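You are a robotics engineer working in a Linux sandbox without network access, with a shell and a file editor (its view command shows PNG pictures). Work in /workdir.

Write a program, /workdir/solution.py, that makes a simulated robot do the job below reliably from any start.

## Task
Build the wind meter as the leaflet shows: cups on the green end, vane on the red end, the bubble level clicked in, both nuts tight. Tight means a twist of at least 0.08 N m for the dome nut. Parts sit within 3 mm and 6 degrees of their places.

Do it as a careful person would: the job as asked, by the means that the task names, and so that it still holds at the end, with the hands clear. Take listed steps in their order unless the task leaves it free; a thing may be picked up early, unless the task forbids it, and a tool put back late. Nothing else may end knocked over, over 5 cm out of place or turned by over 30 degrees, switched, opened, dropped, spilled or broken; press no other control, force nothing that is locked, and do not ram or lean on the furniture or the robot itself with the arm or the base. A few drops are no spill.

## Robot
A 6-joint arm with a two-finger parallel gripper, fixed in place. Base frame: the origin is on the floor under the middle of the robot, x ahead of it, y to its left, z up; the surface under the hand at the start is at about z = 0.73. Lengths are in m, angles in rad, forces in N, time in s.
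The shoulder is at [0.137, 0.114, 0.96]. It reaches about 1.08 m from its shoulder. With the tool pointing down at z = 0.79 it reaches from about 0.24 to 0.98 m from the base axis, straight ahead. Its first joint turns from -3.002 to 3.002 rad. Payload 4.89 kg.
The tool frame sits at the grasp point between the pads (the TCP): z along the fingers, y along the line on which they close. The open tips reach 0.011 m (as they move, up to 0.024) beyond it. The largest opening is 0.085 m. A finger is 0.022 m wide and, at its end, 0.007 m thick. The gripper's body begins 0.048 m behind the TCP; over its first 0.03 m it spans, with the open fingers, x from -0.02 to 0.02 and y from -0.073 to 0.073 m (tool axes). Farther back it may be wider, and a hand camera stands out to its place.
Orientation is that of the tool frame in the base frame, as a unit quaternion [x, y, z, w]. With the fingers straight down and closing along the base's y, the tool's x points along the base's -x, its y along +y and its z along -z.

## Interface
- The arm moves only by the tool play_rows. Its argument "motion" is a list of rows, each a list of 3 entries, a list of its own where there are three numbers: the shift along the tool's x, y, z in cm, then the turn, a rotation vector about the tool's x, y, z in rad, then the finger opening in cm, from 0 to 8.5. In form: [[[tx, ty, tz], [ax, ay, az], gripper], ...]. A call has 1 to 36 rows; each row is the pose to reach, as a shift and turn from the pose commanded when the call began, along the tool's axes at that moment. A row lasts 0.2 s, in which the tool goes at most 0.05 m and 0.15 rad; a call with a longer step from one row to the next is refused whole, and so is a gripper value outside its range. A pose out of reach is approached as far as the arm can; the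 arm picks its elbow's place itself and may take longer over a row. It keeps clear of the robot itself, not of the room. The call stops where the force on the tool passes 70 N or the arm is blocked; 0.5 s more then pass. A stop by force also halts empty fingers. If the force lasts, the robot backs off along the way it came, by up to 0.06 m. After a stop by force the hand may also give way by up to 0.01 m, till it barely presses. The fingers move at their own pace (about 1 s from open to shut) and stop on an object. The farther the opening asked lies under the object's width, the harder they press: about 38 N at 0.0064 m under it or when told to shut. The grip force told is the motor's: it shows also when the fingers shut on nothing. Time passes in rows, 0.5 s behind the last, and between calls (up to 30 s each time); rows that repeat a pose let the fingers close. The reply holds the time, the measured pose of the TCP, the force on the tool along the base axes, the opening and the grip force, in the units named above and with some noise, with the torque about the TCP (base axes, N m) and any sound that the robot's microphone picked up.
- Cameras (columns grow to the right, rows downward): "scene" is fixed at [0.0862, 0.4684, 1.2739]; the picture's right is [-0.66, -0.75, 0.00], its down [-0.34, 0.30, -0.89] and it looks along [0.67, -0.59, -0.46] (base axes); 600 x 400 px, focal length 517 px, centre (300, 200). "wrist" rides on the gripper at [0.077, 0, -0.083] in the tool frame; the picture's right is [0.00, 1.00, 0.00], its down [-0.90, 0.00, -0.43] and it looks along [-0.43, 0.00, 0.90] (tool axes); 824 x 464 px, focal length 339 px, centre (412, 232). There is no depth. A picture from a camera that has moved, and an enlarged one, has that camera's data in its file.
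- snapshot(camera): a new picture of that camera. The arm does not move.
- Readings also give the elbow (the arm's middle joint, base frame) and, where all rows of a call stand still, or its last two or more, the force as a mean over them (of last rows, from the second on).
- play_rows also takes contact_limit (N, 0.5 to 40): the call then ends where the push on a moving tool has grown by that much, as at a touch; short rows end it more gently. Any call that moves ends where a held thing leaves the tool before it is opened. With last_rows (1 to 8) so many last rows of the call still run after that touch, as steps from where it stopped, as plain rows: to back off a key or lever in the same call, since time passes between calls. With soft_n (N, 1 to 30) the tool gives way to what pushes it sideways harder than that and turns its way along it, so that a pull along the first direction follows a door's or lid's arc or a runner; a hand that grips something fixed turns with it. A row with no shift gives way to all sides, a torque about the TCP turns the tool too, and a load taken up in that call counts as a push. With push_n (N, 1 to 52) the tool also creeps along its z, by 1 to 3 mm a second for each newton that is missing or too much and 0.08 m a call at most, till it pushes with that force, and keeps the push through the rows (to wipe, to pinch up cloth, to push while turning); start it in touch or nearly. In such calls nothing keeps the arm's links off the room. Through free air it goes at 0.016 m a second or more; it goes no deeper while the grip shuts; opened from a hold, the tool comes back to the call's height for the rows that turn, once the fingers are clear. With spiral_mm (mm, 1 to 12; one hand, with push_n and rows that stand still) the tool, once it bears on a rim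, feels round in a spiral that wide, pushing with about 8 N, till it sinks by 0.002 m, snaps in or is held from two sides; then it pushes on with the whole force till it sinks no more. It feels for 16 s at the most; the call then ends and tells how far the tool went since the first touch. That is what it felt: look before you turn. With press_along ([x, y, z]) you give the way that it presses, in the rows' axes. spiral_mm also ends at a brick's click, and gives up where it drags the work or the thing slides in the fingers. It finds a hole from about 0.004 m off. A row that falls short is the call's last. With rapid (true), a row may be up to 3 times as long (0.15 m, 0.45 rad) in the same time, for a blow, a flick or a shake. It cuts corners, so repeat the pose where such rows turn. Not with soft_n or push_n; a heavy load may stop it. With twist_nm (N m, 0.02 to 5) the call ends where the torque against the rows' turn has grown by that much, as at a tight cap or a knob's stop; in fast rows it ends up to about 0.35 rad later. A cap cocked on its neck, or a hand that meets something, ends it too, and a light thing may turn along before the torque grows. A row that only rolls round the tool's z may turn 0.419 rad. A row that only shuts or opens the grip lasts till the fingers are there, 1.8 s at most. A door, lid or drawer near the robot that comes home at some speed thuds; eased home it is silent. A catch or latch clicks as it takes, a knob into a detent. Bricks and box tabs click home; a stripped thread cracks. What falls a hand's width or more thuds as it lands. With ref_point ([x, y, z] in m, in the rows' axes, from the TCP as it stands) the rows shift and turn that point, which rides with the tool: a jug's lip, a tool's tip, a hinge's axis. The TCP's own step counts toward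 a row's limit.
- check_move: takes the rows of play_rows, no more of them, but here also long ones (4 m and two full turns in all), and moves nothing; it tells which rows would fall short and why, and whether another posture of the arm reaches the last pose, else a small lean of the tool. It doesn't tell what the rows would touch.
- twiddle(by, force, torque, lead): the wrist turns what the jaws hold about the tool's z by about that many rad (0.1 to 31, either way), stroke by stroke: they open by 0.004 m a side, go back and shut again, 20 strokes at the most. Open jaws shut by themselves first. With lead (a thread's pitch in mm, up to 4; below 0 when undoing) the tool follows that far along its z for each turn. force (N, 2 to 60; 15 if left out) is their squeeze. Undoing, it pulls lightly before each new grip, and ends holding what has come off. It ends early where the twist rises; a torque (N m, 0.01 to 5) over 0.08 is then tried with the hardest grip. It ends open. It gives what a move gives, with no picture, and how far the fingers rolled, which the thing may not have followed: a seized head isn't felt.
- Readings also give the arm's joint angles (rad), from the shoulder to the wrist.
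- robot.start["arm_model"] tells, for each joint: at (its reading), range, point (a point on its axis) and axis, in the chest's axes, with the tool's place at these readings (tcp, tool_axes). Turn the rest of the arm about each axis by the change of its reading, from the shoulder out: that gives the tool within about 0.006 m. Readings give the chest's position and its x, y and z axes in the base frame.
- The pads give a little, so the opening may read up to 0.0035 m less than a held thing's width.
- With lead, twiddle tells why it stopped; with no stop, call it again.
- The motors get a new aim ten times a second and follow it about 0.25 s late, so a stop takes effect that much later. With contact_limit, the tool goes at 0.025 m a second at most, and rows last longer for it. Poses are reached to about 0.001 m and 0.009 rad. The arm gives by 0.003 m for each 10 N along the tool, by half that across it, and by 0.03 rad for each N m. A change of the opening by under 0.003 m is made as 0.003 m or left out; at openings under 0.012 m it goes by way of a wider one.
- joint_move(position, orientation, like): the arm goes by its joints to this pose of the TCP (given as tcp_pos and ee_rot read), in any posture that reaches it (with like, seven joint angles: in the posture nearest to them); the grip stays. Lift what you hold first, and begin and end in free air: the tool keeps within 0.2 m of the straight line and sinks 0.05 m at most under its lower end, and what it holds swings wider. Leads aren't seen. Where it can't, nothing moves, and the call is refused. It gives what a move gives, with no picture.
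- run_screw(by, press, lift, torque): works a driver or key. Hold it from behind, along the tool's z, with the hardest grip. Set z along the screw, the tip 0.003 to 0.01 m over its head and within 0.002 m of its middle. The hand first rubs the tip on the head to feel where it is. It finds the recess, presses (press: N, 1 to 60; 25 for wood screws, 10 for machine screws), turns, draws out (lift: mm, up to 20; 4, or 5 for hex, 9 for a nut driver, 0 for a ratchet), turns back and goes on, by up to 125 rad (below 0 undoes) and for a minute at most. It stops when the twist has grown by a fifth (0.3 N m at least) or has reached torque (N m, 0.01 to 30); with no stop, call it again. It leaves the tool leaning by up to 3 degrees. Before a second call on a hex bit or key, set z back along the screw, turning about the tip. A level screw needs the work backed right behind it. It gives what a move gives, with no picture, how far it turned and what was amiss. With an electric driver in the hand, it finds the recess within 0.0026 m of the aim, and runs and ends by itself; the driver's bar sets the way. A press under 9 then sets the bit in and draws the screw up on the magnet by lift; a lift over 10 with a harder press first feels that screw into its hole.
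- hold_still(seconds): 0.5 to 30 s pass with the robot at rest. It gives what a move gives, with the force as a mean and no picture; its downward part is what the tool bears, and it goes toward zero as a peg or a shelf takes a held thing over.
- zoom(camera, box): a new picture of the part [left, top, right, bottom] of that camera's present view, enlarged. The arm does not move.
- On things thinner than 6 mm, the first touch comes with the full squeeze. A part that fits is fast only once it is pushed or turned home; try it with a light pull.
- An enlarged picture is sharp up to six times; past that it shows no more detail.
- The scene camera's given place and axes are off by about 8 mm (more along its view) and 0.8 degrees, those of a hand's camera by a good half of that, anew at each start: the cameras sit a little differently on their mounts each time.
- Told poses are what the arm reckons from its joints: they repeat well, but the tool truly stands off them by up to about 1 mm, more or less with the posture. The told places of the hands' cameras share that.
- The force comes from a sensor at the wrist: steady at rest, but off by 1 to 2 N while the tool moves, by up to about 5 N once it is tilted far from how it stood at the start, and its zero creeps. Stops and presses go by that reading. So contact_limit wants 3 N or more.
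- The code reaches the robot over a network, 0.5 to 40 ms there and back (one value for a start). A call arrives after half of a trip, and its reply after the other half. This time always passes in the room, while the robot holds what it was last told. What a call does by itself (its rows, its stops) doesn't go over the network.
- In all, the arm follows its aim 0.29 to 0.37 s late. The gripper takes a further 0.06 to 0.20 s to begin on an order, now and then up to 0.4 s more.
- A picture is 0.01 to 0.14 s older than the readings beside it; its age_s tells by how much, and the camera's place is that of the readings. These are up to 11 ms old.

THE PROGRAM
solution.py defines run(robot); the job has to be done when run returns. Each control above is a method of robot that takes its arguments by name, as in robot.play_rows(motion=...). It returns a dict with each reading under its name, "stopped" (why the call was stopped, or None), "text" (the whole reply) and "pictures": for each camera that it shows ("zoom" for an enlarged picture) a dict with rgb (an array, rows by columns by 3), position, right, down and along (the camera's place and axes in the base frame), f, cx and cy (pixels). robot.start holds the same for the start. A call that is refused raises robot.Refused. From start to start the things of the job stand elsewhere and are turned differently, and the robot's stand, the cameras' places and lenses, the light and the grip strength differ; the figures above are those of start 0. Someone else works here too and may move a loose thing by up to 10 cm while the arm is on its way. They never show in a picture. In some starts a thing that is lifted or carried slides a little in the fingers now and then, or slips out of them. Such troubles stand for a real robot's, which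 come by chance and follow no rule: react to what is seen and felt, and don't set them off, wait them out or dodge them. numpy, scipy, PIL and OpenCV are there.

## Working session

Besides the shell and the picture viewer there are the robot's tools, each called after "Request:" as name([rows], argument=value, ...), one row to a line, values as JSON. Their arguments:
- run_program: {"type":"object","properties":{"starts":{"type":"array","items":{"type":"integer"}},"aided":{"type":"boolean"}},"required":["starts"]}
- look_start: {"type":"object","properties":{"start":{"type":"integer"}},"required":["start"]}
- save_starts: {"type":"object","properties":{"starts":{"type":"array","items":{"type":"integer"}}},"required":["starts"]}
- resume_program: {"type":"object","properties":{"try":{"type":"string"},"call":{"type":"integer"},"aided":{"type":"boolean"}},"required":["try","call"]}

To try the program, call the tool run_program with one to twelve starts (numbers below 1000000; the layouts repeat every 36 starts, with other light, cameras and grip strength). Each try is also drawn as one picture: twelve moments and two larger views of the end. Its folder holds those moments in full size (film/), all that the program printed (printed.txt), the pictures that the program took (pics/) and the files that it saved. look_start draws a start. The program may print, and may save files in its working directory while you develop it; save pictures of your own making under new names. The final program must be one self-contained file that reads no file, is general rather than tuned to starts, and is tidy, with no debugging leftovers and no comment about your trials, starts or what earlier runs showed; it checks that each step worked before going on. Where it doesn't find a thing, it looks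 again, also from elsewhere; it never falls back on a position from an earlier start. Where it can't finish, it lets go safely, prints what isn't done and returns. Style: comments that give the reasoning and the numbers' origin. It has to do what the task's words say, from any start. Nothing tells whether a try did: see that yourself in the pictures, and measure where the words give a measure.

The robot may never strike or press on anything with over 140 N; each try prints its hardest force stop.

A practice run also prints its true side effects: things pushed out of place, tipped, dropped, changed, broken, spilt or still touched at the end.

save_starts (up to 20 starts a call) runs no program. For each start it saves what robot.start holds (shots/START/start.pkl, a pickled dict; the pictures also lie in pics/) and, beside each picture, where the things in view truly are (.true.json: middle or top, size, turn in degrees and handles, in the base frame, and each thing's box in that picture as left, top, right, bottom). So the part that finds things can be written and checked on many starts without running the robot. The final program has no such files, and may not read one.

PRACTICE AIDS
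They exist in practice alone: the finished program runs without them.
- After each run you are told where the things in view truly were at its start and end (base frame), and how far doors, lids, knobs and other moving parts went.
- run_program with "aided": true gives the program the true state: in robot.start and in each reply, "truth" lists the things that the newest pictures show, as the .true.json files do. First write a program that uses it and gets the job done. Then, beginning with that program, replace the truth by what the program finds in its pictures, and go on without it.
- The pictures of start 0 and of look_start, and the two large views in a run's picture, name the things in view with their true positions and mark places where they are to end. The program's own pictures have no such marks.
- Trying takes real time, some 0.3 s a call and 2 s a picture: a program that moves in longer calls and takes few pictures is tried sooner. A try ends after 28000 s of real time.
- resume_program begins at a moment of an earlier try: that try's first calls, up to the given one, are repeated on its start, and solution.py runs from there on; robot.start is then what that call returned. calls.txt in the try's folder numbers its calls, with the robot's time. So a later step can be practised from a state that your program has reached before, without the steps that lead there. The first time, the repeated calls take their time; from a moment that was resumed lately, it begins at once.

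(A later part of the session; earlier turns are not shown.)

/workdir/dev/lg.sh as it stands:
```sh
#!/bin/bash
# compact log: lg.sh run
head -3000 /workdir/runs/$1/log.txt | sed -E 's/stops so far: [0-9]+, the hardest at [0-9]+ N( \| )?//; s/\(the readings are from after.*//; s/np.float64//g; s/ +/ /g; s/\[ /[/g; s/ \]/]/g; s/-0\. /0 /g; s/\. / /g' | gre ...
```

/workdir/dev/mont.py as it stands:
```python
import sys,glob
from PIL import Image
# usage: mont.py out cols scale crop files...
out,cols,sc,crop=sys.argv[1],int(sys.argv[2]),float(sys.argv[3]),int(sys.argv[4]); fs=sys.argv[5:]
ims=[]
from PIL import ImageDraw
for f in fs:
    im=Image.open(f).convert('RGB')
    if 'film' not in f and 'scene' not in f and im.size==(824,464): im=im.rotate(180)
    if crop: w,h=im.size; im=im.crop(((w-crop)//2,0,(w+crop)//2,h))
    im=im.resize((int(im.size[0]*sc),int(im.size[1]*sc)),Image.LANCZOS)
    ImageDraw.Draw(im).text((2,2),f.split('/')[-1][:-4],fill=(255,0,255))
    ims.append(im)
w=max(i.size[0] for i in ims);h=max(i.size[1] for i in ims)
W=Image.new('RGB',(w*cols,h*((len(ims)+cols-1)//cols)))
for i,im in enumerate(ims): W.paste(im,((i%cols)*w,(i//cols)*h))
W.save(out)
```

```bash
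cd /workdir; dev/lg.sh 017_start0 200 | grep -vE "gripped|bias|CONTACT" | sed -n '4,260p'
```

```text
## 0 call 29 t 80.3
 grip 8.5 [0 0 29.6 150 0 -180.] 13
 seen bubble level 0.93 [629.5 -166.1 737.8 0.1 0 -0.] moved [-0.4 0.4 -0.2 0 0 -0.]
 took 19.8 [0.33 -0.04 0.25] [-0.2 -0.8 -0.1 0.3 -0.1 0.2]
 tip 0.77 [767.6 -9.9 873.3] moved [-0.29 0.36 -0.36]
 tip 0.87 [767.8 -240.2 850.8] moved [0.21 0.11 -0.85]
 in hand [0.1 0.2 -0.4 0 -0.1 -0.] 19.8
 push 4.0 [0.22 -0.31 -0.88] [0 -0.41]
 push 2.8 [-0.3 -0.32 3.31] [0.3 -0.51]
 push 2.7 [-1.58 0.32 9.53] [0.5 -0.51]
 push 2.6 [0.15 0.7 13.3] [0.3 -0.61]
 push 2.5 [-3.76 1.26 18.15] [0.5 -0.61]
 push 2.4 [-1.67 1.6 21.5] [0.4 -0.61]
 [59 play_rows] heard: snap
 push 1.4 [-4.28 2.29 23.87] [0.3 -0.21]
 push 0.2 [-4.32 3.16 25.39] [0.4 -0.61]
 push -1.0 [-3.35 2.62 26.59] [0.6 -0.41]
 push -1.1 [-3.27 2.61 29.33] [0.6 -0.41]
 end [0.7 -0.5 -0.9 0 -0.4 0.] [5.05 -0.5 -1.]
## 1 call 66 t 162.8
 grip 4.8 [6.7 0 27.9 180 -30 180.] 12
 seen speed sensor 0.82 [669.8 191 737.4 0.1 0 0.] moved [0.3 0.5 -0.6 0 0 0.]
 took 27.0 [1.28 0.25 1.51] [-0.2 -0.9 0.1 0.2 0.1 0.]
 tip 0.75 [767.6 -10.2 873.3] moved [0 -0.28 0.01]
 in hand [-0.5 -0.4 1.1 0 0 -0.] 27.0
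 lowered [-0.1 -0.7 1.8 -0.2 0 -0.1] [0.78 0.84 1.]
## 2 call 88 t 206.8
 grip 7.4 [0 0 25.6 165 0 180.] 11
 seen direction sensor 0.85 [910.6 -152.1 737.4 0.1 0 0.] moved [0 0.4 -0.6 0 0 0.]
 took 27.0 [1.08 -0.78 -0.19] [0 -0.9 -0.1 -0.1 -0.1 -0.]
 tip 0.93 [767.7 -240.1 850.8] moved [-0.1 0.13 0.05]
 in hand [0.4 0.2 -0.4 0 0.1 -0.2] 27.0
 lowered [-0.2 -0.6 52.8 0.3 -0.1 -0.1] [0.51 -0.2 -0.27]
 lowered [0.3 0.4 0.8 0.3 -0.1 -0.1] [0.55 -0.44 0.01]
## 3 call 114 t 247.3
 grip 10.0 [0 0 48.8 180 0 180.] 11
 seen tall housing 0.65 [609.7 114.8 737.6 0.1 0 -0.] moved [0.3 0.2 -0.4 0 0 -0.]
 took 27.0 [0.44 -0.08 -0.27] [1.2 -0.4 0.1 -0.2 0 -0.]
 tip 0.9 [767.5 -10.1 873.3] moved [-0.07 0.12 0.04]
 in hand [-0.1 -0.4 -0.6 0 0.2 0.] 27.0
 lowered [0.1 0 0.5 0 0.2 -0.] [0.15 0.01 0.5]
## 4 call 139 t 288.8
 grip 9.6 [0 0 25.7 150 0 -180.] 12
 seen short housing 0.67 [602.5 -113.3 737.7 0.1 0 -0.] moved [0 0.1 -0.3 0 0 -0.]
 took 38.0 [-0.07 -1.15 -0.6] [-0.6 -0.4 0.2 -0.3 -0.2 -0.1]
 tip 0.92 [767.6 -240.2 850.9] moved [-0.12 -0.15 0.05]
 in hand [0 -0.1 -0.1 0 -0.2 -0.1] 38.0
 lowered [0.9 0 1.3 0.2 -0.1 0.] [0.51 0.03 0.9]
## 5 call 162 t 325.3
 grip 5.8 [0 0 24.2 165 0 180.] 12
 seen ball bearing 0.88 [652.5 55.1 748.9 0.1 0 -0.] moved [-0.3 0.9 -0.1 0 0 -0.]
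 took 17.9 [0.68 -0.15 -0.4] [0.4 -0.1 0.1 -0.2 -0.2 -0.1]
 tip 0.97 [767.6 -10.3 873.4] moved [0.12 -0.23 0.05]
 in hand [-0.3 0.2 0.3 0 0 0.] 17.9
 push 29.3 [0.23 -0.63 -0.59] [-0.48 0.1]
 push 29.0 [-0.54 -0.38 4.58] [-0.48 0.1]
 push 28.5 [-0.9 0.08 8.13] [-0.38 0.2]
 push 27.8 [0.19 1.63 12.11] [-0.28 0.1]
 push 27.0 [-2.09 3.44 14.42] [0.22 -0.1]
 push 26.0 [-1.14 4.91 15.72] [0.02 -0.2]
 push 24.3 [-0.67 5.11 15.34] [0.02 -0.4]
 push 22.2 [-0.92 5.14 15.27] [0.02 -0.3]
 push 20.2 [-0.97 5.11 15.65] [0.12 -0.6]
 push 19.3 [-0.98 5.69 17.11] [0.22 -0.6]
 push 17.1 [-0.99 5.78 17.07] [0.82 -0.7]
 push 14.5 [-0.28 5.47 16.7] [1.02 -0.7]
 push 12.4 [-0.11 4.98 16.39] [1.22 -0.7]
 push 10.2 [0.37 4.42 16.89] [1.12 -0.7]
 push 8.1 [1.1 5.36 16.9] [1.12 -0.8]
 push 5.9 [-0.15 4.87 16.8] [1.42 -0.6]
 push 3.9 [0.1 5.04 16.71] [1.52 -0.5]
 push 1.6 [1.96 5.79 16.45] [1.42 -0.9]
 push -0.2 [0.74 5.28 16.21] [1.72 -0.8]
 push -1.9 [0.7 5.27 16.13] [1.62 -1.3]
 push -3.5 [0.33 4.71 15.92] [1.62 -1.1]
 end [0.9 -0.4 4.6 0.1 -0.2 -0.] [2.09 -1.78 -0.93]
 push 5.9 [0.88 3.54 15.69] [0.36 0.03]
 push 3.8 [0.89 3.75 15.57] [0.56 0.23]
 push 1.7 [0.73 3.96 15.07] [0.66 0.23]
 push 0.3 [-0.39 4.66 16.45] [0.46 0.63]
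 push -0.2 [-0.99 5.6 18.39] [0.46 1.03]
 push -1.2 [-1.28 5.9 20.08] [0.16 0.63]
 push -1.4 [-0.96 6.97 22.57] [-0.04 0.63]
 tips short -0.0014364948272178601
## 6 call 218 t 402.9
 grip 5.9 [0 0 24.2 135 0 180.] 13
 seen ball bearing 0.91 [652.7 -305.2 748.4 0.1 0 0.] moved [-0.4 -0.5 -0.6 0 0 0.]
 took 18.6 [0.48 -0.26 -0.73] [0.3 0.3 0.4 0.2 0.1 0.3]
 tip 0.98 [767.3 -240.7 850.9] moved [-0.3 -0.51 0.05]
 in hand [0.1 0 0.1 0 -0.1 -0.] 18.6
 push 29.6 [0.32 -0.35 0.75] [-0.14 -0.12]
 push 29.4 [-0.75 0.19 5.89] [-0.04 -0.12]
 push 29.0 [-1.05 0.2 8.9] [0.36 -0.52]
 push 28.7 [-1.65 -1.68 11.35] [0.46 -0.12]
 push 28.6 [-0.67 -2.96 12.88] [0.56 -0.02]
 push 28.2 [-0.36 -3.44 14.22] [0.36 0.38]
 push 27.8 [-1.85 -4.39 16.2] [0.56 0.38]
 push 27.4 [-1.07 -5.34 17.05] [0.76 0.48]
 push 27.4 [-1.19 -6.03 17.72] [0.86 0.58]
 push 25.8 [-1.75 -6.14 17.28] [0.56 0.88]
 push 25.5 [-2.18 -5.85 17.41] [0.76 0.88]
 push 25.4 [-1.41 -5.92 17.32] [0.76 0.88]
 push 25.1 [-1.76 -6.32 18.48] [1.06 0.68]
 push 24.9 [-1.82 -6.43 18.84] [1.16 0.58]
 push 24.8 [-1.52 -6.35 18.74] [1.26 0.68]
 push 24.7 [-1.28 -6.25 18.57] [1.36 0.68]
 push 24.7 [-1.15 -6.14 18.44] [1.36 0.78]
 push 24.6 [-1.04 -6.05 18.31] [1.46 0.88]
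 push 24.6 [-0.93 -5.99 18.22] [1.46 0.88]
 push 24.4 [-0.82 -5.92 18.1] [1.36 0.88]
 push 24.4 [-0.76 -5.85 17.99] [1.36 0.88]
 push 24.3 [-0.7 -5.8 17.88] [1.36 0.98]
 push 24.3 [-0.61 -5.7 17.84] [1.46 0.98]
 push 24.3 [-0.57 -5.63 17.76] [1.46 0.98]
 push 24.2 [-0.5 -5.61 17.73] [1.46 1.08]
 push 23.7 [-0.04 -5.83 18.16] [1.36 0.58]
 push 23.5 [0.09 -6.24 18.77] [1.26 1.48]
 push 22.6 [0.28 -6.04 16.91] [1.26 1.58]
 push 22.4 [0.27 -5.02 16.84] [1.26 1.48]
 push 22.0 [0.12 -5.62 18.09] [1.36 0.78]
 push 21.2 [-1.16 -5.95 18.19] [1.66 0.98]
 push 21.2 [-0.88 -5.92 18.03] [1.76 1.08]
 push 21.1 [-0.54 -5.81 17.87] [1.86 1.18]
 push 20.7 [1.02 -5.93 17.99] [1.36 1.48]
 push 20.2 [0.39 -5.92 18.1] [1.36 0.98]
 push 20.2 [0.33 -5.88 17.95] [1.46 0.98]
 push 20.2 [0.27 -5.8 17.9] [1.46 0.98]
 push 20.1 [0.22 -5.75 17.83] [1.46 0.98]
 push 20.0 [0.19 -5.64 17.74] [1.46 1.08]
 push 19.5 [-0.9 -6.02 18.16] [1.66 1.48]
 end [1.2 1.1 27.7 0 -0.2 0.1] [2.2 1.87 -0.39]
 push 5.5 [-0.25 -8.65 22.08] [-0.22 0.54]
 push 4.0 [-0.22 -9.59 23.51] [-0.02 -0.46]
 push 3.3 [0.08 -11.26 25.61] [-0.22 -0.96]
 push 2.0 [-0.13 -11.76 27.11] [-0.22 -1.76]
 push -1.3 [-0.27 -11.95 25.56] [-0.12 -0.46]
 push -2.2 [-0.63 -12.41 28.] [-0.32 -1.36]
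 push -2.5 [-1.07 -14.04 31.36] [-0.22 -1.66]
 [296 play_rows] stopped in row 3: the held thing left the tool; the commanded pose is now the measured one
 tips short -0.0024840577709055456
## 7 call 296 t 509.3
 grip 9.8 [0 0 25.2 90 0 180.] 0
 seen cup hub 0.77 [860.6 -16.9 737.1 55.9 0 0.] moved [0.5 0.5 -0.9 0 0 0.]
 took 42.2 [0.76 -0.51 -0.1] [0.2 0.3 -0.4 0 -0.1 -0.]
 tip 0.99 [764.8 -8.7 873.4] moved [-2.79 1.62 0.03]
 in hand [-0.1 0.1 -0.1 0 0.1 0.1] 42.2
 lowered [0.2 -0.4 0.1 -0.3 -0.2 0.1] [0.62 -0.37 0.21]
 push 0.1 [-0.65 0.07 5.69] [0.54 0.07]
 push 0.0 [-1.54 0.52 9.9] [0.64 0.17]
 pushed [0.3 -0.6 0.1 -0.3 -0.2 0.1] [0.62 -0.41 0.16]
## 8 call 323 t 548.2
 grip 9.6 [0 0 25.2 -165 0 -180.] 0
 seen vane hub 0.63 [671.7 -396.9 737.5 -53.6 0 -0.] moved [-0.3 0.6 -0.5 0 0 -0.]
 took 41.0 [0.53 0.27 0.97] [0.3 0.4 0 0.2 -0.1 0.1]
 tip 0.51 [769.1 -239.7 850.9] moved [1.8 1.06 0.01]
 in hand [0.9 -0.4 -0.6 -0.2 -0.3 0.1] 41.0
 lowered [-0.1 -0.2 21.6 0.1 -0.1 0.] [1.02 -0.42 -0.24]
 lowered [-0.1 0.5 21.4 0.2 -0.1 0.] [0.79 0.04 -0.46]
 lowered [-0.3 -0.6 21.5 0.1 -0.1 0.] [0.67 0.04 -0.07]
 lowered [-0.9 0.4 0.6 0.2 -0.1 0.] [0.84 -0.26 0.21]
 push 0.6 [-0.37 0.37 5.69] [0.42 0.19]
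 push 0.4 [-0.88 0.31 9.23] [0.62 -0.01]
 pushed [-0.9 0.3 0.6 0.2 -0.1 0.] [0.75 -0.23 0.18]
## 9 call 360 t 600.8
 seen vane tail 0.62 [755 -339.5 764.3 -89.9 -0.3 0.1] moved [-0.6 0 -0.2 0.1 -0.3 0.1]
 grip 2.8 [13.8 0 24.4 180 -20 180.] 0
 took 10.6 [0.85 -0.43 0.01] [0.4 0 0.8 0.2 0.4 0.]
 in hand [1.1 0.1 1.3 -0.2 4.1 -0.] 10.6
 rotor 0.63 [769.6 -238 820.5 -89.1 0.4 0.2] moved [-1.6 0.5 1.2 0.3 0.4 0.2]
 in hand [-0.7 0.9 0.7 0.1 1.1 -0.1] 10.6
 over [-0.3 -0.2 15.3 -0.1 -0.1 0.3] [0.34 -0.81 -0.02]
 lowered [-0.6 -0.2 1.2 -0.1 -0.1 0.3] [0.01 -0.75 0.46]
 push 1.0 [0.58 -1.37 4.96] [0.25 -0.45]
 push 0.8 [-1.51 -0.25 9.15] [0.35 -0.35]
 end [-0.4 -0.3 0.9 -0.1 -0.1 0.3] [0.03 -0.82 0.74]
 in hand [0.9 0.1 -2.2 0.3 -5.9 1.3] 10.6
## 10 call 391 t 656.5
 seen vane pointer 0.71 [830.2 -339.8 763.1 -90.2 -1.1 1.5] moved [-0.6 0.1 -1.3 -0.4 -1.1 1.5]
 grip 1.4 [13.8 0 24.3 180 -20 180.] 8
 took 6.1 [1.1 -0.51 0.22] [-0.3 -0.3 0.1 -0.1 0 0.3]
 in hand [0.4 -0.8 -1.8 0.5 -1.2 -4.5] 6.1
 rotor 0.53 [769.6 -238.6 821.8 -89.6 -0.4 0.] moved [0.6 0.1 1.3 -0.5 -0.4 0.]
 in hand [0.4 0.4 0.2 0 0 -3.2] 6.1
 over [0.1 0.6 14.8 0 0.1 -0.1] [0.55 -0.21 -1.15]
 lowered [0.1 0.2 7 0 0.1 -0.1] [0.89 -0.95 0.05]
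 push 6.6 [0.24 -1.01 5.03] [0.29 -0.57]
 push 6.0 [-0.3 -1.4 8.46] [0.69 -1.27]
 push 6.0 [0.31 -3.59 11.21] [0.69 -1.07]
 push 5.5 [1.15 -5.56 13.7] [0.59 -1.57]
 push 5.2 [1.31 -7.43 16.29] [0.49 -1.97]
 push 4.0 [0.47 -7.57 17.26] [1.09 -1.37]
 push 3.5 [0.66 -8.7 18.6] [0.99 -1.67]
 push 3.2 [0.86 -9.79 19.94] [1.09 -1.97]
 push 2.8 [0.81 -10.68 21.04] [1.09 -1.97]
 push 2.0 [0.81 -10.9 21.08] [1.19 -2.47]
 push 2.0 [1.04 -12.01 22.26] [1.19 -2.17]
 push 1.6 [0.95 -12.89 23.26] [1.19 -2.37]
 push 1.1 [0.99 -13.07 23.24] [1.39 -2.57]
 end [0.9 0.6 1.2 0 0 -0.1] [0.92 -0.79 -0.77]
 in hand [0.2 -0.1 -0.4 0.5 4.6 -2.7] 6.1
## 11 call 432 t 720.3
 grip 9.7 [0 0 26.5 -165 0 -180.] 7
 seen dome nut 0.89 [597.7 217.4 737.3 0.1 0 0.] moved [0.2 1.5 -0.7 0 0 0.]
 took 22.8 [0.55 -0.49 0.15] [-0.1 0.1 -2 0.1 0.2 -0.3]
 tip 0.86 [770.5 -237.5 853.4] moved [0.88 1.19 -0.01]
 in hand [0.4 -0.1 0 0 0 0.1] 22.8
 touch [0.2 0.1 5.4 0 0.1 -0.1] [-0.15 -1.69 -0.43]
 pressed [0.3 0.1 5.3 0 0.1 -0.1] [-0.49 -1.08 3.72]
 [453 twiddle] fingers rolled: 17.802 | strokes: 7
 twiddled [-0.7 -0.1 3.9 -120.3 0.3 0.2] [0.16 -0.58 -0.32]
 [455 twiddle] fingers rolled: 15.708 | strokes: 6
 twiddled [-0.5 -0.1 1.9 -120.3 -0.6 -0.] [0.5 -1.33 -0.26]
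 [457 twiddle] fingers rolled: 3.962 | strokes: 4 | stopped: the twist at the wrist rose to the torque asked for
 twiddled [0.4 0.3 0.6 62.2 0.2 -0.7] [0.97 -0.37 -1.09]
clock: 917.7
tcp_pos: [0.7707, -0.2373, 0.873]
ee_rot: [-0.019, 1.0, -0.004, -0.004]
ft_force: [0.9, -0.2, -1.2]
mean force: [0.99, -0.38, -1.06]
ft_torque: [0.05, 0.13, -0.01]
grip_width: 0.035
grasp_force: 0.1
joint angles: [-0.499, 0.724, 0.0, 1.274, 1.995, 1.581, -0.536]
elbow: [0.3111, -0.129, 1.278]
chest position: [0.0002, -0.0, 0.9599]
chest axes: [[1.0, 0.0, 0.0], [0.0, 1.0, 0.0], [0.0, 0.0, 1.0]]
fingers rolled: 3.962
strokes: 4
stopped: the twist at the wrist rose to the torque asked for
## 12 call 460 t 921.8
 seen wind cup 0.71 [874.5 258.3 742.3 166.8 -12.5 90.5] moved [1.2 3.2 -1.5 3.2 1.4 -2.4]
 grip 2.7 [27 21 0 168 0 -90.] 0
 took 6.1 [1 -0.63 0.6] [0 0 -0.5 0.1 -0.4 -0.1]
 in hand [0.9 -0.9 -0.5 0.3 1.6 -0.4] 6.1
Traceback (most recent call last):
 File "solution.py", line 1891, in run
 try: steps[job.k](); break
 ~~~~~~~~~~~~^^
 File "solution.py", line 1887, in <lambda>
 lambda:job.fit_peg(CUP,g),lambda:job.fit_peg(CUP,g),lambda:job.fit_peg(CUP,g),lambda:job.fit_nut(g,.126)]
 ~~~~~~~~~~~^^^^^^^
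 File "solution.py", line 1771, in fit_peg
 self.find_rotor(end, self.hand_for(raised(hub.place @ socket_at(socket[1]), 0.04)))
 ~~~~~~~~~~~~~~~^^^^^^^^^^^^^^^^^^^^^^^^^^^^^^^^^^^^^^^^^^^^^^^^^^^^^^^^^^^^^^^^^^^^
 File "solution.py", line 1595, in find_rotor
 views.append(self.look_at([self.cross_arm] + end.parts, apply(place, 1.4 * (hub.shape.skin - 11 * MM * Z) + 11 * MM * Z), near, slant, views))
 ~~~~~~~~~~~~^^^^^^^^^^^^^^^^^^^^^^^^^^^^^^^^^^^^^^^^^^^^^^^^^^^^^^^^^^^^^^^^^^^^^^^^^^^^^^^^^^^^^^^^^^^^^^^^^^^^^^^^^^^^^^^^^^^^
 File "solution.py", line 1179, in look_at
 self.go(hand, flipped=flipped)
 ~~~~~~~^^^^^^^^^^^^^^^^^^^^^^^
 File "solution.py", line 1119, in go
 self.flip(goal, flipped)
 ~~~~~~~~~^^^^^^^^^^^^^^^
 File "solution.py", line 1137, in flip
 stopped = arm.swing(arm.forward(last)[0], last)
 File "solution.py", line 698, in swing
 stopped = self.note(self.robot.joint_move(position=place[:3, 3].tolist(), like=like.tolist(),
```

```bash
cd /workdir; ls -l --time-style=full-iso runs/017_start17/state_29.pkl runs/017_start17/log.txt solution.py | cut -c30-; tail -8 runs/017_start0/log.txt | cut -c1-400; echo; dev/lg.sh 017_start17 160 | grep -vE "gripped|bias|CONTACT|^ (clock|tcp|ee_|ft_|mean|gri?[ap]s?p?_|joint|elbow|chest)" | sed -n '/## 7 /,$p' | grep -vE "^(clock|tcp|ee_|ft_|mean|grip_|grasp|joint|elbow|chest|fingers|strokes)" | awk '/^ push/{n++; if(n%2==0) next} {print}' | head -170
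```

```text
1 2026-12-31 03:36:44.588642705 +0000 runs/017_start17/log.txt
2 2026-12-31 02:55:48.704345137 +0000 runs/017_start17/state_29.pkl
1 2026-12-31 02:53:03.675542634 +0000 solution.py
              ~^^^^^^
           ~~~~~~~~~~~~^^
Refused: it found no way there; nothing moved


## 7 call 332 t 609.8
 grip 10.0 [0 0 25.2 -150 0 180.] 2
 seen cup hub 0.76 [671.8 226.5 737.3 -20.4 0 -0.] moved [0 0.3 -0.6 -0.1 0 -0.]
 took 42.0 [0.41 -1.27 1.14] [-0.3 -0.1 -0.2 -0.3 -0.2 0.1]
 tip 0.96 [741.8 -8.9 873.4] moved [-1.76 -0.2 0.]
 in hand [-0.2 0 -0.4 -0.2 0.1 -0.1] 42.0
 lowered [0.1 0 0 -0.1 0 -0.4] [0.78 -0.46 -0.36]
 push -0.3 [0.31 -0.23 3.71] [0.08 0.03]
 pushed [0 -0.1 -0.2 -0.1 -0.1 -0.3] [3.29 -0.88 0.2]
## 8 call 361 t 652.4
 grip 9.5 [0 0 25.2 150 0 -180.] 0
 seen vane hub 0.68 [667 -380.2 737.3 -8.8 0 -0.] moved [0 0.1 -0.7 -0.1 0 -0.]
 took 41.5 [1.21 -0.93 -0.19] [0.3 0.3 0.1 -0.2 0 0.3]
 tip 0.97 [891.2 -183.7 851.3] moved [-0.56 2.03 0.01]
 in hand [0.6 -0.1 -1 0.2 -0.3 -0.1] 41.5
 lowered [0.4 0 0 -0.2 0 -0.] [0.75 -0.68 -0.09]
 push -0.2 [-0.61 -0.27 8.17] [0.57 -0.43]
## 9 call 391 t 695.0
 seen vane tail 0.59 [755.3 -338.6 764.1 -89.9 -0.2 -0.1] moved [-0.4 -0.3 -0.4 0 -0.2 -0.1]
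 grip 2.2 [13.8 0 24.4 180 -20 180.] 0
 took 10.3 [0.77 -1.15 0.14] [-0.3 0.4 0 0 0.1 -0.1]
 in hand [1.3 0.4 0.6 -0.2 3.9 -0.] 10.3
 rotor 0.62 [891.2 -183.2 820.9 -49.9 0.4 -0.2] moved [-0.4 0.3 1.3 -0.2 0.4 -0.2]
 in hand [-1.8 0 -2.6 2.5 8.4 0.7] 6.0
 over [-0.6 0 15.3 0.2 -0.1 -0.] [-0.2 -0.69 -0.12]
 lowered [-0.5 0 9.7 0.2 -0.1 -0.] [0.88 -1.1 -0.35]
 lowered [-1.1 -0.6 9.5 0.2 -0.1 -0.] [0.11 -0.89 0.18]
 push 9.1 [-0.43 -0.73 4.73] [0.6 -0.53]
 push 8.3 [-1.58 -1.73 10.1] [0.9 -0.13]
 push 8.2 [0.05 -2 12.84] [0.7 0.27]
 push 8.1 [0.25 -2.05 12.64] [0.8 0.37]
 push 8.1 [0.45 -2.13 12.55] [0.9 0.37]
 push 8.0 [0.67 -2.09 12.5] [0.9 0.37]
 push 7.9 [1.7 -2.55 14.04] [0.8 0.37]
 push 7.9 [1.69 -2.63 13.97] [0.8 0.37]
 push 7.8 [1.68 -2.66 13.84] [0.8 0.27]
 push 7.8 [1.69 -2.66 13.85] [0.8 0.27]
 push 7.8 [1.67 -2.71 13.77] [0.8 0.27]
 push 7.7 [1.63 -2.7 13.62] [0.8 0.27]
 push 7.7 [1.64 -2.64 13.66] [0.7 0.27]
 push 7.7 [1.7 -2.65 13.53] [0.7 0.27]
 push 7.7 [1.66 -2.64 13.5] [0.7 0.27]
 push 7.6 [1.7 -2.71 13.52] [0.7 0.17]
 push 7.6 [1.68 -2.77 13.41] [0.6 0.17]
 push 7.6 [1.89 -2.61 14.13] [0.6 0.07]
 push 7.5 [1.76 -2.61 14.01] [0.5 0.17]
 push 7.5 [1.7 -2.56 14.01] [0.5 0.17]
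 end [-1.1 -1.3 8.1 0.2 0 -0.1] [1.07 -1.8 1.3]
 in hand [2.6 -0.3 -1 0.2 -1.9 -0.6] 6.0
## 10 call 463 t 801.7
 seen vane pointer 0.7 [830.6 -339.2 763.7 -90.1 0.2 2.1] moved [-0.3 0.5 -0.8 -0.7 0.2 2.1]
 grip -3.4 [13.8 0 24.3 180 -20 180.] 5
 turning -45.0 0.0113 [1.67 -1.66 0.24]
 None [-0.11 -0.73 0.07] : [0.08, -0.05, 0.0]
grip
 None [0.73 -1.41 0.24] : [0.19, 0.12, -0.01]
gri
 None [0.17 -1.5 -0.03] : [0.18, 0.04, -0.03]
gri
 None [0.64 -1.73 -0.79] : [0.24, 0.09, -0.02]
gri
 took 6.0 [0.48 -2 0.03] [-0.5 0.1 0.8 0.1 0.1 0.]
 in hand [2.5 0.2 -6.3 -0.3 -2.5 -3.1] 6.0
 rotor 0.51 [891.6 -182.6 820.5 -96.5 -0.2 0.3] moved [-0.6 0.3 -0.4 -1.6 -0.2 0.3]
 in hand [-0.1 -0.1 -0.6 0 -0.2 -0.3] 6.0
 over [0.1 -0.1 15.5 0.1 -0.2 -0.1] [1.01 -1.41 -0.53]
 lowered [0.5 0.3 6.3 -0.1 -0.2 -0.] [0.38 -3.74 -0.3]
 push 4.7 [0.08 -4.19 0.03] [0.18 -0.47]
 push 4.4 [-0.82 -3.77 6.35] [0.38 -0.57]
 push 4.1 [1.77 -4.57 9.84] [-0.12 -0.87]
 push 4.0 [1.54 -5.91 13.16] [-0.12 -0.77]
 push 3.7 [1.95 -6.09 14.7] [-0.22 -0.77]
 push 3.6 [2.86 -5.73 15.22] [-0.62 -0.57]
 push 3.2 [2.68 -5.64 14.95] [-0.72 -0.37]
 push 2.9 [2.95 -5.77 15.76] [-0.52 -0.37]
 push 2.5 [3.54 -6.37 16.72] [-0.22 -0.37]
 push 2.4 [3.6 -6.24 16.6] [-0.22 -0.37]
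 push 1.7 [3.51 -6.44 16.95] [-0.02 -0.67]
 push 1.3 [4.52 -6.78 17.52] [0.08 -0.87]
 push 1.3 [6.33 -7.67 18.66] [-0.12 -0.67]
 end [0.4 0.1 1.9 0 0.1 -0.1] [0.89 -1.59 0.13]
 in hand [-1.1 0.8 -5 0 -5.9 1.6] 6.0
## 11 call 531 t 912.1
 grip 9.5 [0 0 26.5 150 0 -180.] 9
 seen dome nut 0.92 [602.9 -192.1 737.4 0.1 0 -0.] moved [0.4 0 -0.6 0 0 0.]
 took 22.8 [0.01 -1.15 -0.29] [0.2 -0.2 -0.7 0.2 0 0.]
 [542 play_rows] stopped in row 3: the held thing left the tool; the commanded pose is now the measured one
TROUBLE the part slipped out of the fingers
 again 5 of 5 []
## 11 call 554 t 942.8
 grip 9.5 [0 0 26.5 150 0 -180.] 9
 seen dome nut 0.92 [608.9 -184.3 737.1 0.1 0 -0.] moved [0.9 -0.7 -0.9 0 0 -0.]
 took 22.8 [1.18 -1.65 1.22] [0.2 -0.4 -0.1 0 -0.1 -0.]
 tip 0.93 [892.8 -180.5 852.1] moved [0.4 -0.46 -0.01]
 in hand [0.1 -0.2 0.1 0 0 0.] 22.8
 touch [0.6 0.1 6.2 -0.1 0 -0.1] [1.24 -1.58 -0.18]
 pressed [0.6 -0.1 6.2 -0.1 0 -0.1] [3.97 -1.97 1.26]
 [575 twiddle] fingers rolled: 17.453 | strokes: 7
 twiddled [-0.7 -2.8 3.5 -100.2 0 -0.6] [-0.19 -1.04 -0.6]
 [577 twiddle] fingers rolled: 15.708 | strokes: 6
 twiddled [0.6 -1.9 1.7 -100.3 0.7 -0.3] [1.16 -0.78 -0.54]
 [579 twiddle] fingers rolled: 3.997 | strokes: 4 | stopped: the twist at the wrist rose to the torque asked for
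 twiddled [1.2 -1 1.7 63.5 0.1 0.9] [0.86 -2.71 1.05]
stopped: the twist at the wrist rose to the torque asked for
## 12 call 582 t 1151.0
 seen wind cup 0.75 [731.3 90.9 764.5 89.7 0.5 3.8] moved [0.4 0.1 0.4 -0.3 -4.4 -2.1]
 grip 2.2 [13.8 0 24.4 180 -20 180.] 0
 took 7.9 [0.33 -0.63 -0.76] [-0.8 -0.3 1.1 0.1 -0.2 0.2]
 in hand [-1.7 0 -11 0.1 5.8 -0.3] 7.9
 rotor 0.74 [737.2 -11.9 842.4 -50.1 -0.1 -0.] moved [0.7 1 0.5 -10.4 -0.1 -0.]
 in hand [4.5 0.8 0.4 -0.1 2.8 -0.] 7.9
 over [0 -0.6 15.1 0 0 0.1] [0.51 -1.27 -0.98]
 lowered [0.2 -0.5 7.5 0 0 0.1] [1.67 -1.83 0.28]
 push 7.4 [1.12 -1.74 6.02] [0.03 -0.6]
 push 6.5 [0.28 -1.91 13.52] [0.83 -1.]
 [611 play_rows] stopped in row 3: the held thing left the tool; the commanded pose is now the measured one
TROUBLE the part slipped out of the fingers
 again 4 of 4 []
## 12 call 623 t 1218.4
 seen wind cup 0.73 [686.1 3 743.3 -49.3 -12.2 137.] moved [0.7 2.5 -1.4 2.3 1.1 -3.]
TROUBLE there is no room to hold the wind cup
 again 4 of 4 []
## 12 call 639 t 1266.0
 seen wind cup 0.7 [686 3 743 -49.3 -12.4 137.1] moved [0 1.7 -0.3 1.5 0.3 -5.1]
TROUBLE there is no room to hold the wind cup
 again 4 of 4 []
## 13 call 655 t 1313.8
 seen wind cup 0.74 [686 3 743.3 -49.3 -12.3 137.2] moved [1.1 3 -2 1.6 1.3 -1.7]
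TROUBLE there is no room to hold the wind cup
 again 4 of 4 []
## 13 call 671 t 1358.8
 seen wind cup 0.72 [685.9 3 743.2 -49.3 -12.2 137.1] moved [0.6 3.1 -1.6 2 1.1 -3.7]
TROUBLE there is no room to hold the wind cup
 again 4 of 4 []
## 13 call 687 t 1406.3
 seen wind cup 0.71 [686.1 2.9 742.8 -49.3 -12.4 137.1] moved [0.1 0.3 0.2 2.7 0.7 -3.1]
TROUBLE there is no room to hold the wind cup
 again 4 of 4 []
## 14 call 703 t 1453.2
 seen wind cup 0.62 [686.1 3 742.8 -49.3 -12.4 136.9] moved [0.9 3.1 -2.5 1 1 -2.3]
TROUBLE there is no room to hold the wind cup
 again 4 of 4 []
## 14 call 719 t 1500.4
 seen wind cup 0.54 [686.1 3.1 742.9 -49.2 -12.3 136.9] moved [0.5 2.4 -1.4 1.8 1.1 -4.]
TROUBLE there is no room to hold the wind cup
 again 4 of 4 []
## 14 call 735 t 1547.7
 seen wind cup 0.75 [686.2 2.9 743 -49.3 -12.3 136.9] moved [0.1 1.4 -0.3 1.5 0 -5.]
TROUBLE there is no room to hold the wind cup
 again 4 of 4 []
## 15 call 751 t 1595.2
 grip 9.9 [0 0 26.5 180 0 180.] 11
 seen dome nut 0.91 [617.9 171.6 737.1 0.1 0 -0.] moved [0.1 0.3 -0.9 0 0 -0.]
 took 23.5 [1.57 -1.05 -1.15] [-0.2 -0.4 1.4 0.2 -0.3 -0.]
 tip 0.92 [737.7 -11.2 874.] moved [0.46 0.74 0.03]
 in hand [0.1 -0.2 0 0 0 0.] 23.3
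 touch [-0.9 -0.5 6.3 0.1 -0.1 0.1] [0.5 -0.89 -1.16]
 pressed [-0.8 -0.4 6.3 0.1 0 -0.] [-2.47 -0.35 1.36]
 [773 twiddle] fingers rolled: 18.326 | strokes: 7
 twiddled [-0.5 -0.9 3.3 -150.6 0.3 0.2] [1.26 -0.41 -1.11]
 [775 twiddle] fingers rolled: 15.708 | strokes: 6
 twiddled [-0.7 -1 1.1 -150.8 -0.2 -0.4] [1.21 -0.64 -1.35]
 [777 twiddle] fingers rolled: 3.648 | strokes: 4 | stopped: the twist at the wrist rose to the torque asked for
 twiddled [-0.4 0.1 1.2 -9.1 1 0.4] [0.93 -0.54 -1.8]
stopped: the twist at the wrist rose to the torque asked for
```

```bash
cd /workdir; sed -n '/## 9 /,/## 11 /p;/## 12 /,/TROUBLE/p' runs/017_start17/log.txt | grep -E "tile|gripped|bias|in hand" | head -44 | cut -c1-90 | paste - - | sed -E 's/ +/ /g'; python dev/mont.py /tmp/m.png 5 0.9 0 $(ls runs/017_start17/t0{49,50,51,52,53,54,55,56,57,58,59,60,61,62,63}_*.jpg 2>/dev/null)
```

```text
 tile 51 seen	 tile 52 held 0.78
 gripped [-0.6 0.1 -0.3 0.4 -1.2 1.4]	 tile 53 held 0.80
 bias [-0.2 -0. 1. -0. 1.1 0. ]	 tile 54 held 0.84
 in hand [ 1.3 0.4 0.6 -0.2 3.9 -0. ] 10.3	 tile 55 rotor
 tile 56 held 0.64	 in hand [-1.8 -0. -2.6 2.5 8.4 0.7] 6.0
 tile 57 held 0.74	 in hand [ 2.6 -0.3 -1. 0.2 -1.9 -0.6] 6.0
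 tile 58 seen	 tile 59 held 0.73
 gripped [ 0.2 0.3 0.5 0.4 -0.4 -0. ]	 tile 60 held 0.64
 bias [ 3.1 0.4 -7.2 -0.4 -3.2 -1.8]	 tile 61 held 0.82
 in hand [ 2.5 0.2 -6.3 -0.3 -2.5 -3.1] 6.0	 tile 62 rotor
 tile 63 held 0.78	 in hand [-0.1 -0.1 -0.6 -0. -0.2 -0.3] 6.0
 tile 64 held 0.61	 in hand [-1.1 0.8 -5. 0. -5.9 1.6] 6.0
 tile 73 seen	 tile 74 held 0.77
 gripped [-0.2 -0.6 0.3 0.7 -2.2 3.1]	 tile 75 held 0.73
 bias [-0. 0.5 -1.5 -0.6 3.5 0.2]	 tile 76 held 0.75
 in hand [ -1.7 0. -11. 0.1 5.8 -0.3] 7.9	 tile 77 rotor
 tile 78 held 0.73	 in hand [ 4.5 0.8 0.4 -0.1 2.8 -0. ] 7.9
 tile 79 seen	 tile 80 seen
```

View /tmp/m.png

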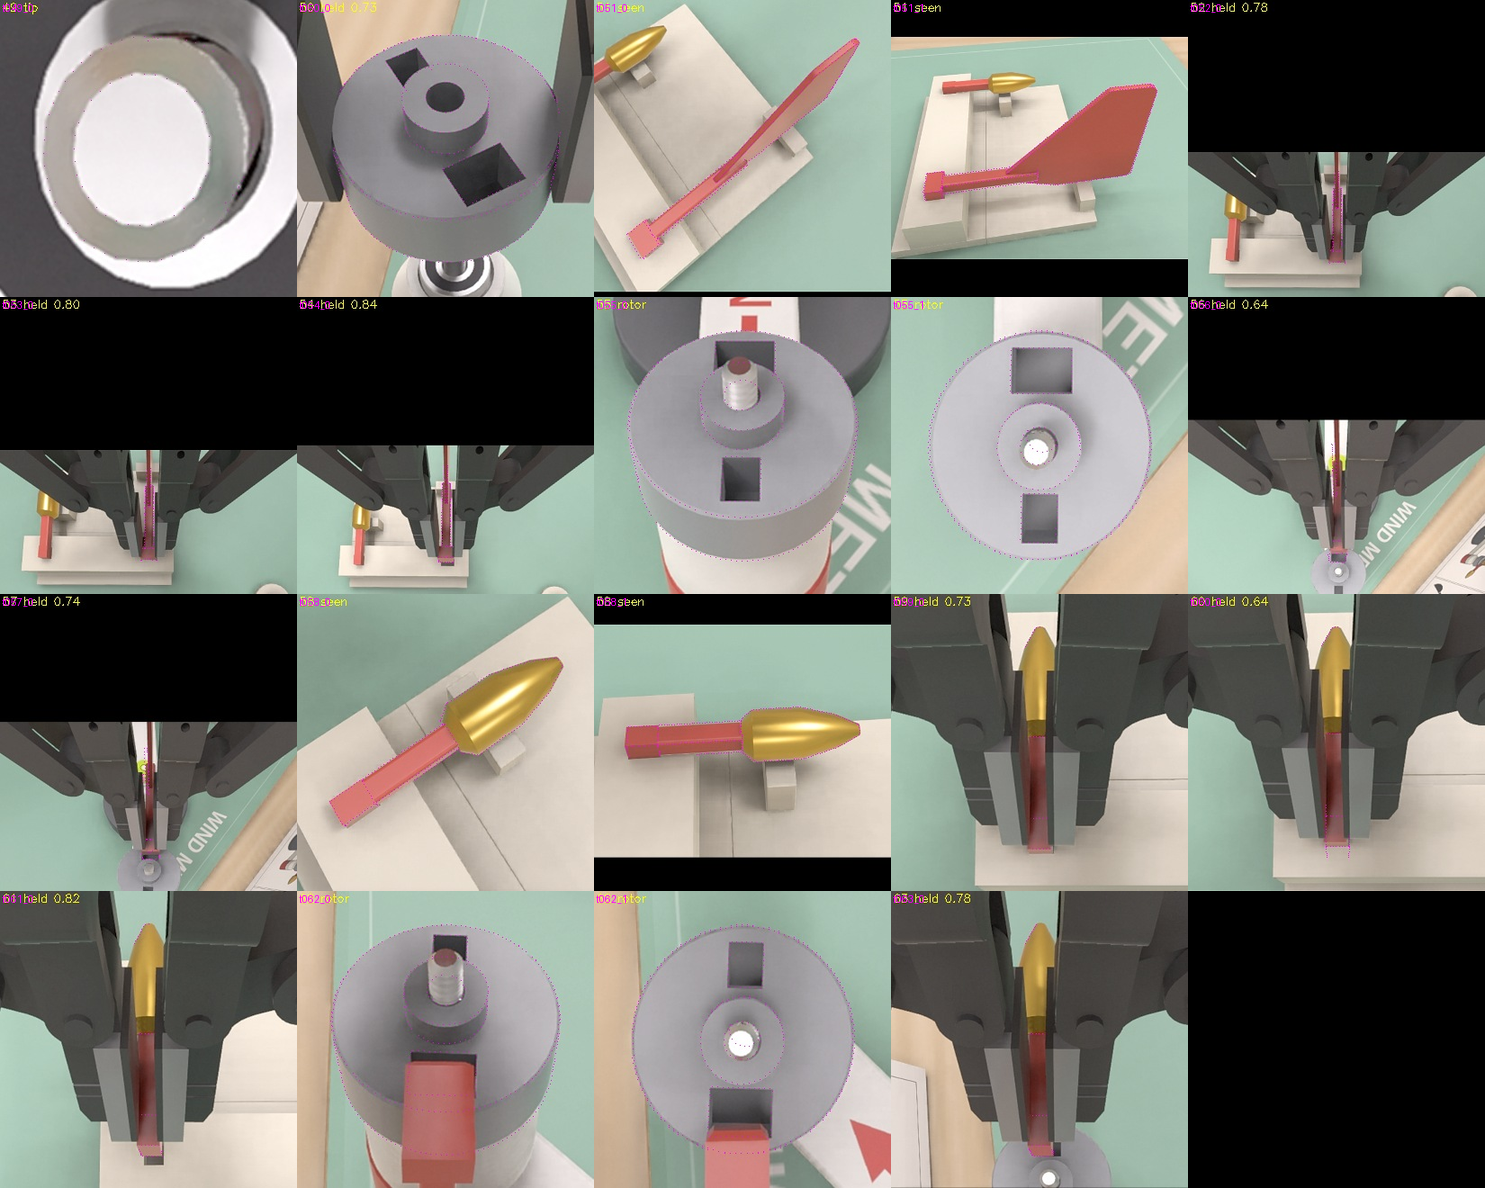

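```bash
cd /workdir; for r in 010_start16 011_start16 012_start8 013_start8; do echo == $r; cat runs/$r/log.txt runs/$r/printed.txt 2>/dev/null | grep -E "^##|in hand|left the tool" | sed -E 's/ +/ /g' | cut -c1-100 | awk '/^##/{h=$2" "$3; next} {print h": "$0}' | awk '{s=$0; gsub(/.*\[/,"",s); gsub(/\].*/,"",s); n=split(s,a," "); m=0; for(i=1;i<=n;i++){v=a[i]<0?-a[i]:a[i]; if(v>m)m=v}; if(m>1.2||/left/) print}' ; done; dev/lg.sh 017_start8 150 | grep -vE "gripped|bias|CONTACT" | grep -vE "^(clock|tcp|ee_|ft_|mean|grip_|grasp|joint|elbow|chest|fingers|strokes)" | awk '/^ push/{n++; if(n%4!=0) next} {print}' | sed -n '/## 1 /,/Traceback/p' | grep -vE "^ (seen|took|grip )" | head -120
```

```text
== 010_start16
bubble level:  in hand 0.58 [-1.5 -0.6 -0. -0. 0. -0. ] 19.6
vane hub:  in hand 0.66 [ 1.1 -0.2 -0.3 2.1 0. 0.2] 41.2
== 011_start16
tall housing:  [155 play_rows] stopped in row 6: the held thing left the tool; the commanded pose is now the measu
tall housing: TROUBLE the arm was stopped on its way: stopped in row 6: the held thing left the tool; the commande
tall housing: <run_path>.Trouble: the arm was stopped on its way: stopped in row 6: the held thing left the tool; 
== 012_start8
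wind cup:  in hand [-3.7 0.3 9.8 1.3 2.4 2. ] 5.9
vane tail:  in hand [ 0.3 0.1 1.7 -1.5 -0.4 -2.6] 10.9
vane pointer:  in hand [-0.2 -1.1 6. -2.6 1.6 1.3] 5.9
== 013_start8
## 1 call 67 t 165.3
 tip 0.87 [854.2 59.3 873.6] moved [0.23 0.02 0.03]
 in hand [0.2 -0.3 0.3 0 0.1 -0.1] 26.7
 lowered [0.6 -0.7 0.9 -0.1 0.1 -0.2] [1.21 0.95 2.01]
## 2 call 89 t 207.1
 tip 0.87 [818.3 -167.9 852.3] moved [0.43 -0.13 0.01]
 in hand [-0.1 -0.2 0.1 0 0.5 0.] 26.7
 lowered [0.3 -0.2 0.1 0.1 0.2 -0.1] [-0.51 0.3 1.48]
## 3 call 111 t 242.0
 tip 0.89 [854.2 59.8 873.6] moved [0 0.43 0.02]
 in hand [0 -0.3 -0.2 0 0.1 -0.1] 26.4
 lowered [0.1 0.1 0.9 -0.1 -0.1 -0.1] [0.19 0.84 0.76]
## 4 call 134 t 280.2
 tip 0.89 [818.2 -167.9 852.3] moved [-0.17 -0.02 0.01]
 in hand [0.1 0 0 0 0 0.] 37.6
 lowered [0.4 -0.5 -0.2 0.1 -0.1 -0.1] [1.44 0.68 1.77]
## 5 call 157 t 317.4
 tip 0.95 [854.4 59.5 873.7] moved [0.25 -0.27 0.03]
 in hand [0.2 0.1 -0.6 0 -0.1 -0.] 18.8
 push 29.0 [-0.19 0.65 2.66] [-0.29 0.35]
 push 27.2 [0.05 4.36 14.79] [0.01 -0.05]
 push 18.9 [1.24 5.3 13.58] [-0.29 -0.05]
 push 14.0 [0.01 3.87 13.49] [-0.19 -0.25]
 push 8.9 [0.43 5.07 13.08] [0.11 -0.45]
 push 4.9 [-0.48 3.02 12.4] [0.41 -0.55]
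 push -0.3 [-0.42 2.8 12.07] [0.41 -0.35]
 end [-0.1 -0.5 4.7 0.2 -0.1 0.1] [1.06 -0.61 -1.49]
 [211 play_rows] stopped in row 2: the force on the tool passed its limit at 88 N 
 [212 play_rows] stopped in row 3: the held thing left the tool; the commanded pose is now the measured one
 push 26.4 [-1 0.89 8.09] [0.7 0.3]
 push 26.4 [-0.52 0.74 8.03] [0.8 0.2]
 push 26.5 [-0.34 0.77 8.16] [0.9 0.2]
 push 26.5 [-0.25 0.84 8.25] [0.9 0.2]
 push 26.5 [-0.22 0.78 8.25] [0.9 0.2]
 push 26.6 [-0.21 0.79 8.35] [0.9 0.2]
 push 26.6 [-0.16 0.78 8.42] [0.9 0.2]
 push 26.6 [-0.08 0.81 8.4] [0.9 0.2]
 push 26.6 [-0.08 0.83 8.35] [0.9 0.2]
 push 26.6 [-0.03 0.89 8.43] [0.9 0.2]
 tips short 0.02655016185095138
## 6 call 254 t 446.1
 tip 0.91 [811 -167.1 852.3] moved [-7.16 0.85 0.]
 in hand [-0.1 0.1 0.7 0 -0.1 -0.] 18.8
 push 29.1 [-0.71 1.17 5.23] [-0.27 0.56]
 push 25.8 [-1.12 -2.16 12.1] [0.43 0.46]
 push 18.5 [-1.55 -3.66 13.1] [0.63 0.46]
 push 9.9 [-1.17 -4.12 13.42] [0.63 0.66]
 push 1.6 [-1.25 -1.24 13.33] [1.13 0.36]
 end [0.6 0.5 5.5 0.1 -0.1 0.1] [1.79 2.84 1.31]
 push 5.8 [0.24 -6.34 18.77] [-0.42 0.48]
 push -2.3 [-2.11 -7.73 24.39] [-0.22 -0.82]
 [310 play_rows] stopped in row 3: the held thing left the tool; the commanded pose is now the measured one
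 tips short -0.002020526072169182
## 7 call 310 t 524.5
TROUBLE the cup hub is not where it was
 again 9 of 9 []
## 7 call 324 t 546.8
 tip 0.96 [856.1 59.4 873.7] moved [1.72 -0.07 0.]
 in hand [0.1 0.3 0.1 -0.2 0.1 -0.] 41.9
 lowered [-0.6 -0.2 31.2 -0.1 0.1 -0.1] [0.64 0.21 0.75]
 lowered [0.3 0.3 31 -0.1 0.1 -0.1] [-0.21 -0.02 0.91]
 lowered [-0.6 0 31.1 -0.1 0.1 -0.1] [-0.17 0.46 1.08]
 lowered [-0.7 0.8 30.9 -0.1 0.1 -0.1] [0.92 -0.54 0.32]
 lowered [-0.7 -0.1 31.1 -0.1 0.1 -0.1] [0.35 0.87 0.44]
 lowered [0.1 1 31 -0.1 0.1 -0.1] [0.41 0.42 0.35]
 lowered [-0.4 -1.2 32.2 -0.1 0.1 -0.1] [-0.04 0.63 0.09]
 lowered [-1.9 0.8 31.9 -0.1 0.1 -0.1] [0.04 0.61 0.77]
 lowered [0.4 0.3 30.6 -0.1 0.1 -0.1] [0.53 1.37 0.09]
 push 30.1 [0.04 3.37 8.69] [-0.36 0.98]
 push 29.8 [0.04 5.87 14.3] [-0.16 0.88]
 push 29.2 [-1.04 8.19 16.1] [-0.16 0.08]
 push 28.9 [0.83 7.35 15.83] [-0.16 -0.12]
 push 28.7 [-0.12 5.95 16.] [-0.06 -0.22]
 push 28.6 [0.91 7.26 15.83] [0.04 -0.22]
 push 28.4 [1.2 6.88 15.34] [0.14 -0.32]
 push 28.3 [1.33 6.5 14.98] [0.14 -0.52]
 push 28.1 [1.42 6.17 14.73] [0.24 -0.72]
 push 28.0 [1.47 5.9 14.44] [0.24 -0.82]
## 8 call 411 t 687.8
 tip 0.98 [810.2 -167.1 852.3] moved [-0.81 -0.07 -0.]
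 in hand [0.4 1.5 -1 0 -0.1 0.2] 41.9
 lowered [0.1 0.1 29.4 -0.1 0 -0.1] [0.86 0.4 -0.04]
 lowered [0.3 0.5 -1.1 -0.1 0 -0.1] [-0.08 0.77 1.35]
 push -1.2 [-1.95 1.29 10.56] [-0.01 -0.59]
## 9 call 442 t 734.3
TROUBLE the fingers missed the vane tail
 again 7 of 7 []
## 9 call 464 t 775.2
TROUBLE the fingers missed the vane tail
 again 7 of 7 []
## 9 call 486 t 839.0
TROUBLE the vane tail is not in the hand
 again 7 of 7 []
## 10 call 509 t 902.4
 in hand [-3.4 -1.6 1.6 3.8 1.8 5.2] 5.9
 rotor 0.71 [809.8 -167.6 820.2 -101.6 -0.2 -0.3] moved [0.5 -0.3 -0.6 -0.3 -0.2 -0.3]
 in hand [-4.8 0.8 -10.5 -0.5 -7.8 0.] 5.9
 over [0.5 -0.5 15.2 0.2 -0.1 0.] [0.02 2.35 -2.28]
 lowered [0.7 -0.5 3.9 0.2 -0.1 0.] [0.23 2.71 -0.52]
 push 1.4 [-0.25 0.2 9.48] [-0.37 -2.21]
 push -10.0 [0.25 2.44 5.55] [1.13 2.89]
 end [-2 0.4 -10.9 0.2 0.3 -0.] [1.11 8.3 -1.04]
 in hand [0.6 -0.4 7.3 0.6 4.8 1.3] 5.9
## 11 call 544 t 978.0
 tip 0.85 [810.7 -167.6 851.8] moved [0.84 0.04 0.01]
 in hand [-1.5 0.6 1.3 0 -0.1 0.2] 23.8
 touch [-0.1 0 9 0.2 -0.1 0.3] [0.68 1.19 1.95]
 pressed [-0.2 -0.1 9 0.2 0 0.2] [0.89 1.14 4.51]
 [566 twiddle] fingers rolled: 17.453 | strokes: 7
 twiddled [1.6 -1 7.1 -99.6 -0.1 -0.7] [0.02 0.8 0.36]
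 [568 twiddle] fingers rolled: 15.708 | strokes: 6
 twiddled [1.8 0.2 5.9 -99.8 0.5 -0.] [-0.55 1.24 0.76]
 [570 twiddle] fingers rolled: 4.468 | strokes: 4 | stopped: the twist at the wrist rose to the torque asked for
 twiddled [-1 -1.6 6.3 51.7 0 1.2] [0.05 0.86 0.77]

stopped: the twist at the wrist rose to the torque asked for
## 12 call 573 t 1179.6
 in hand [-0.3 0.1 -0.2 0.1 -0.1 0.4] 5.9
Traceback (most recent call last):
```

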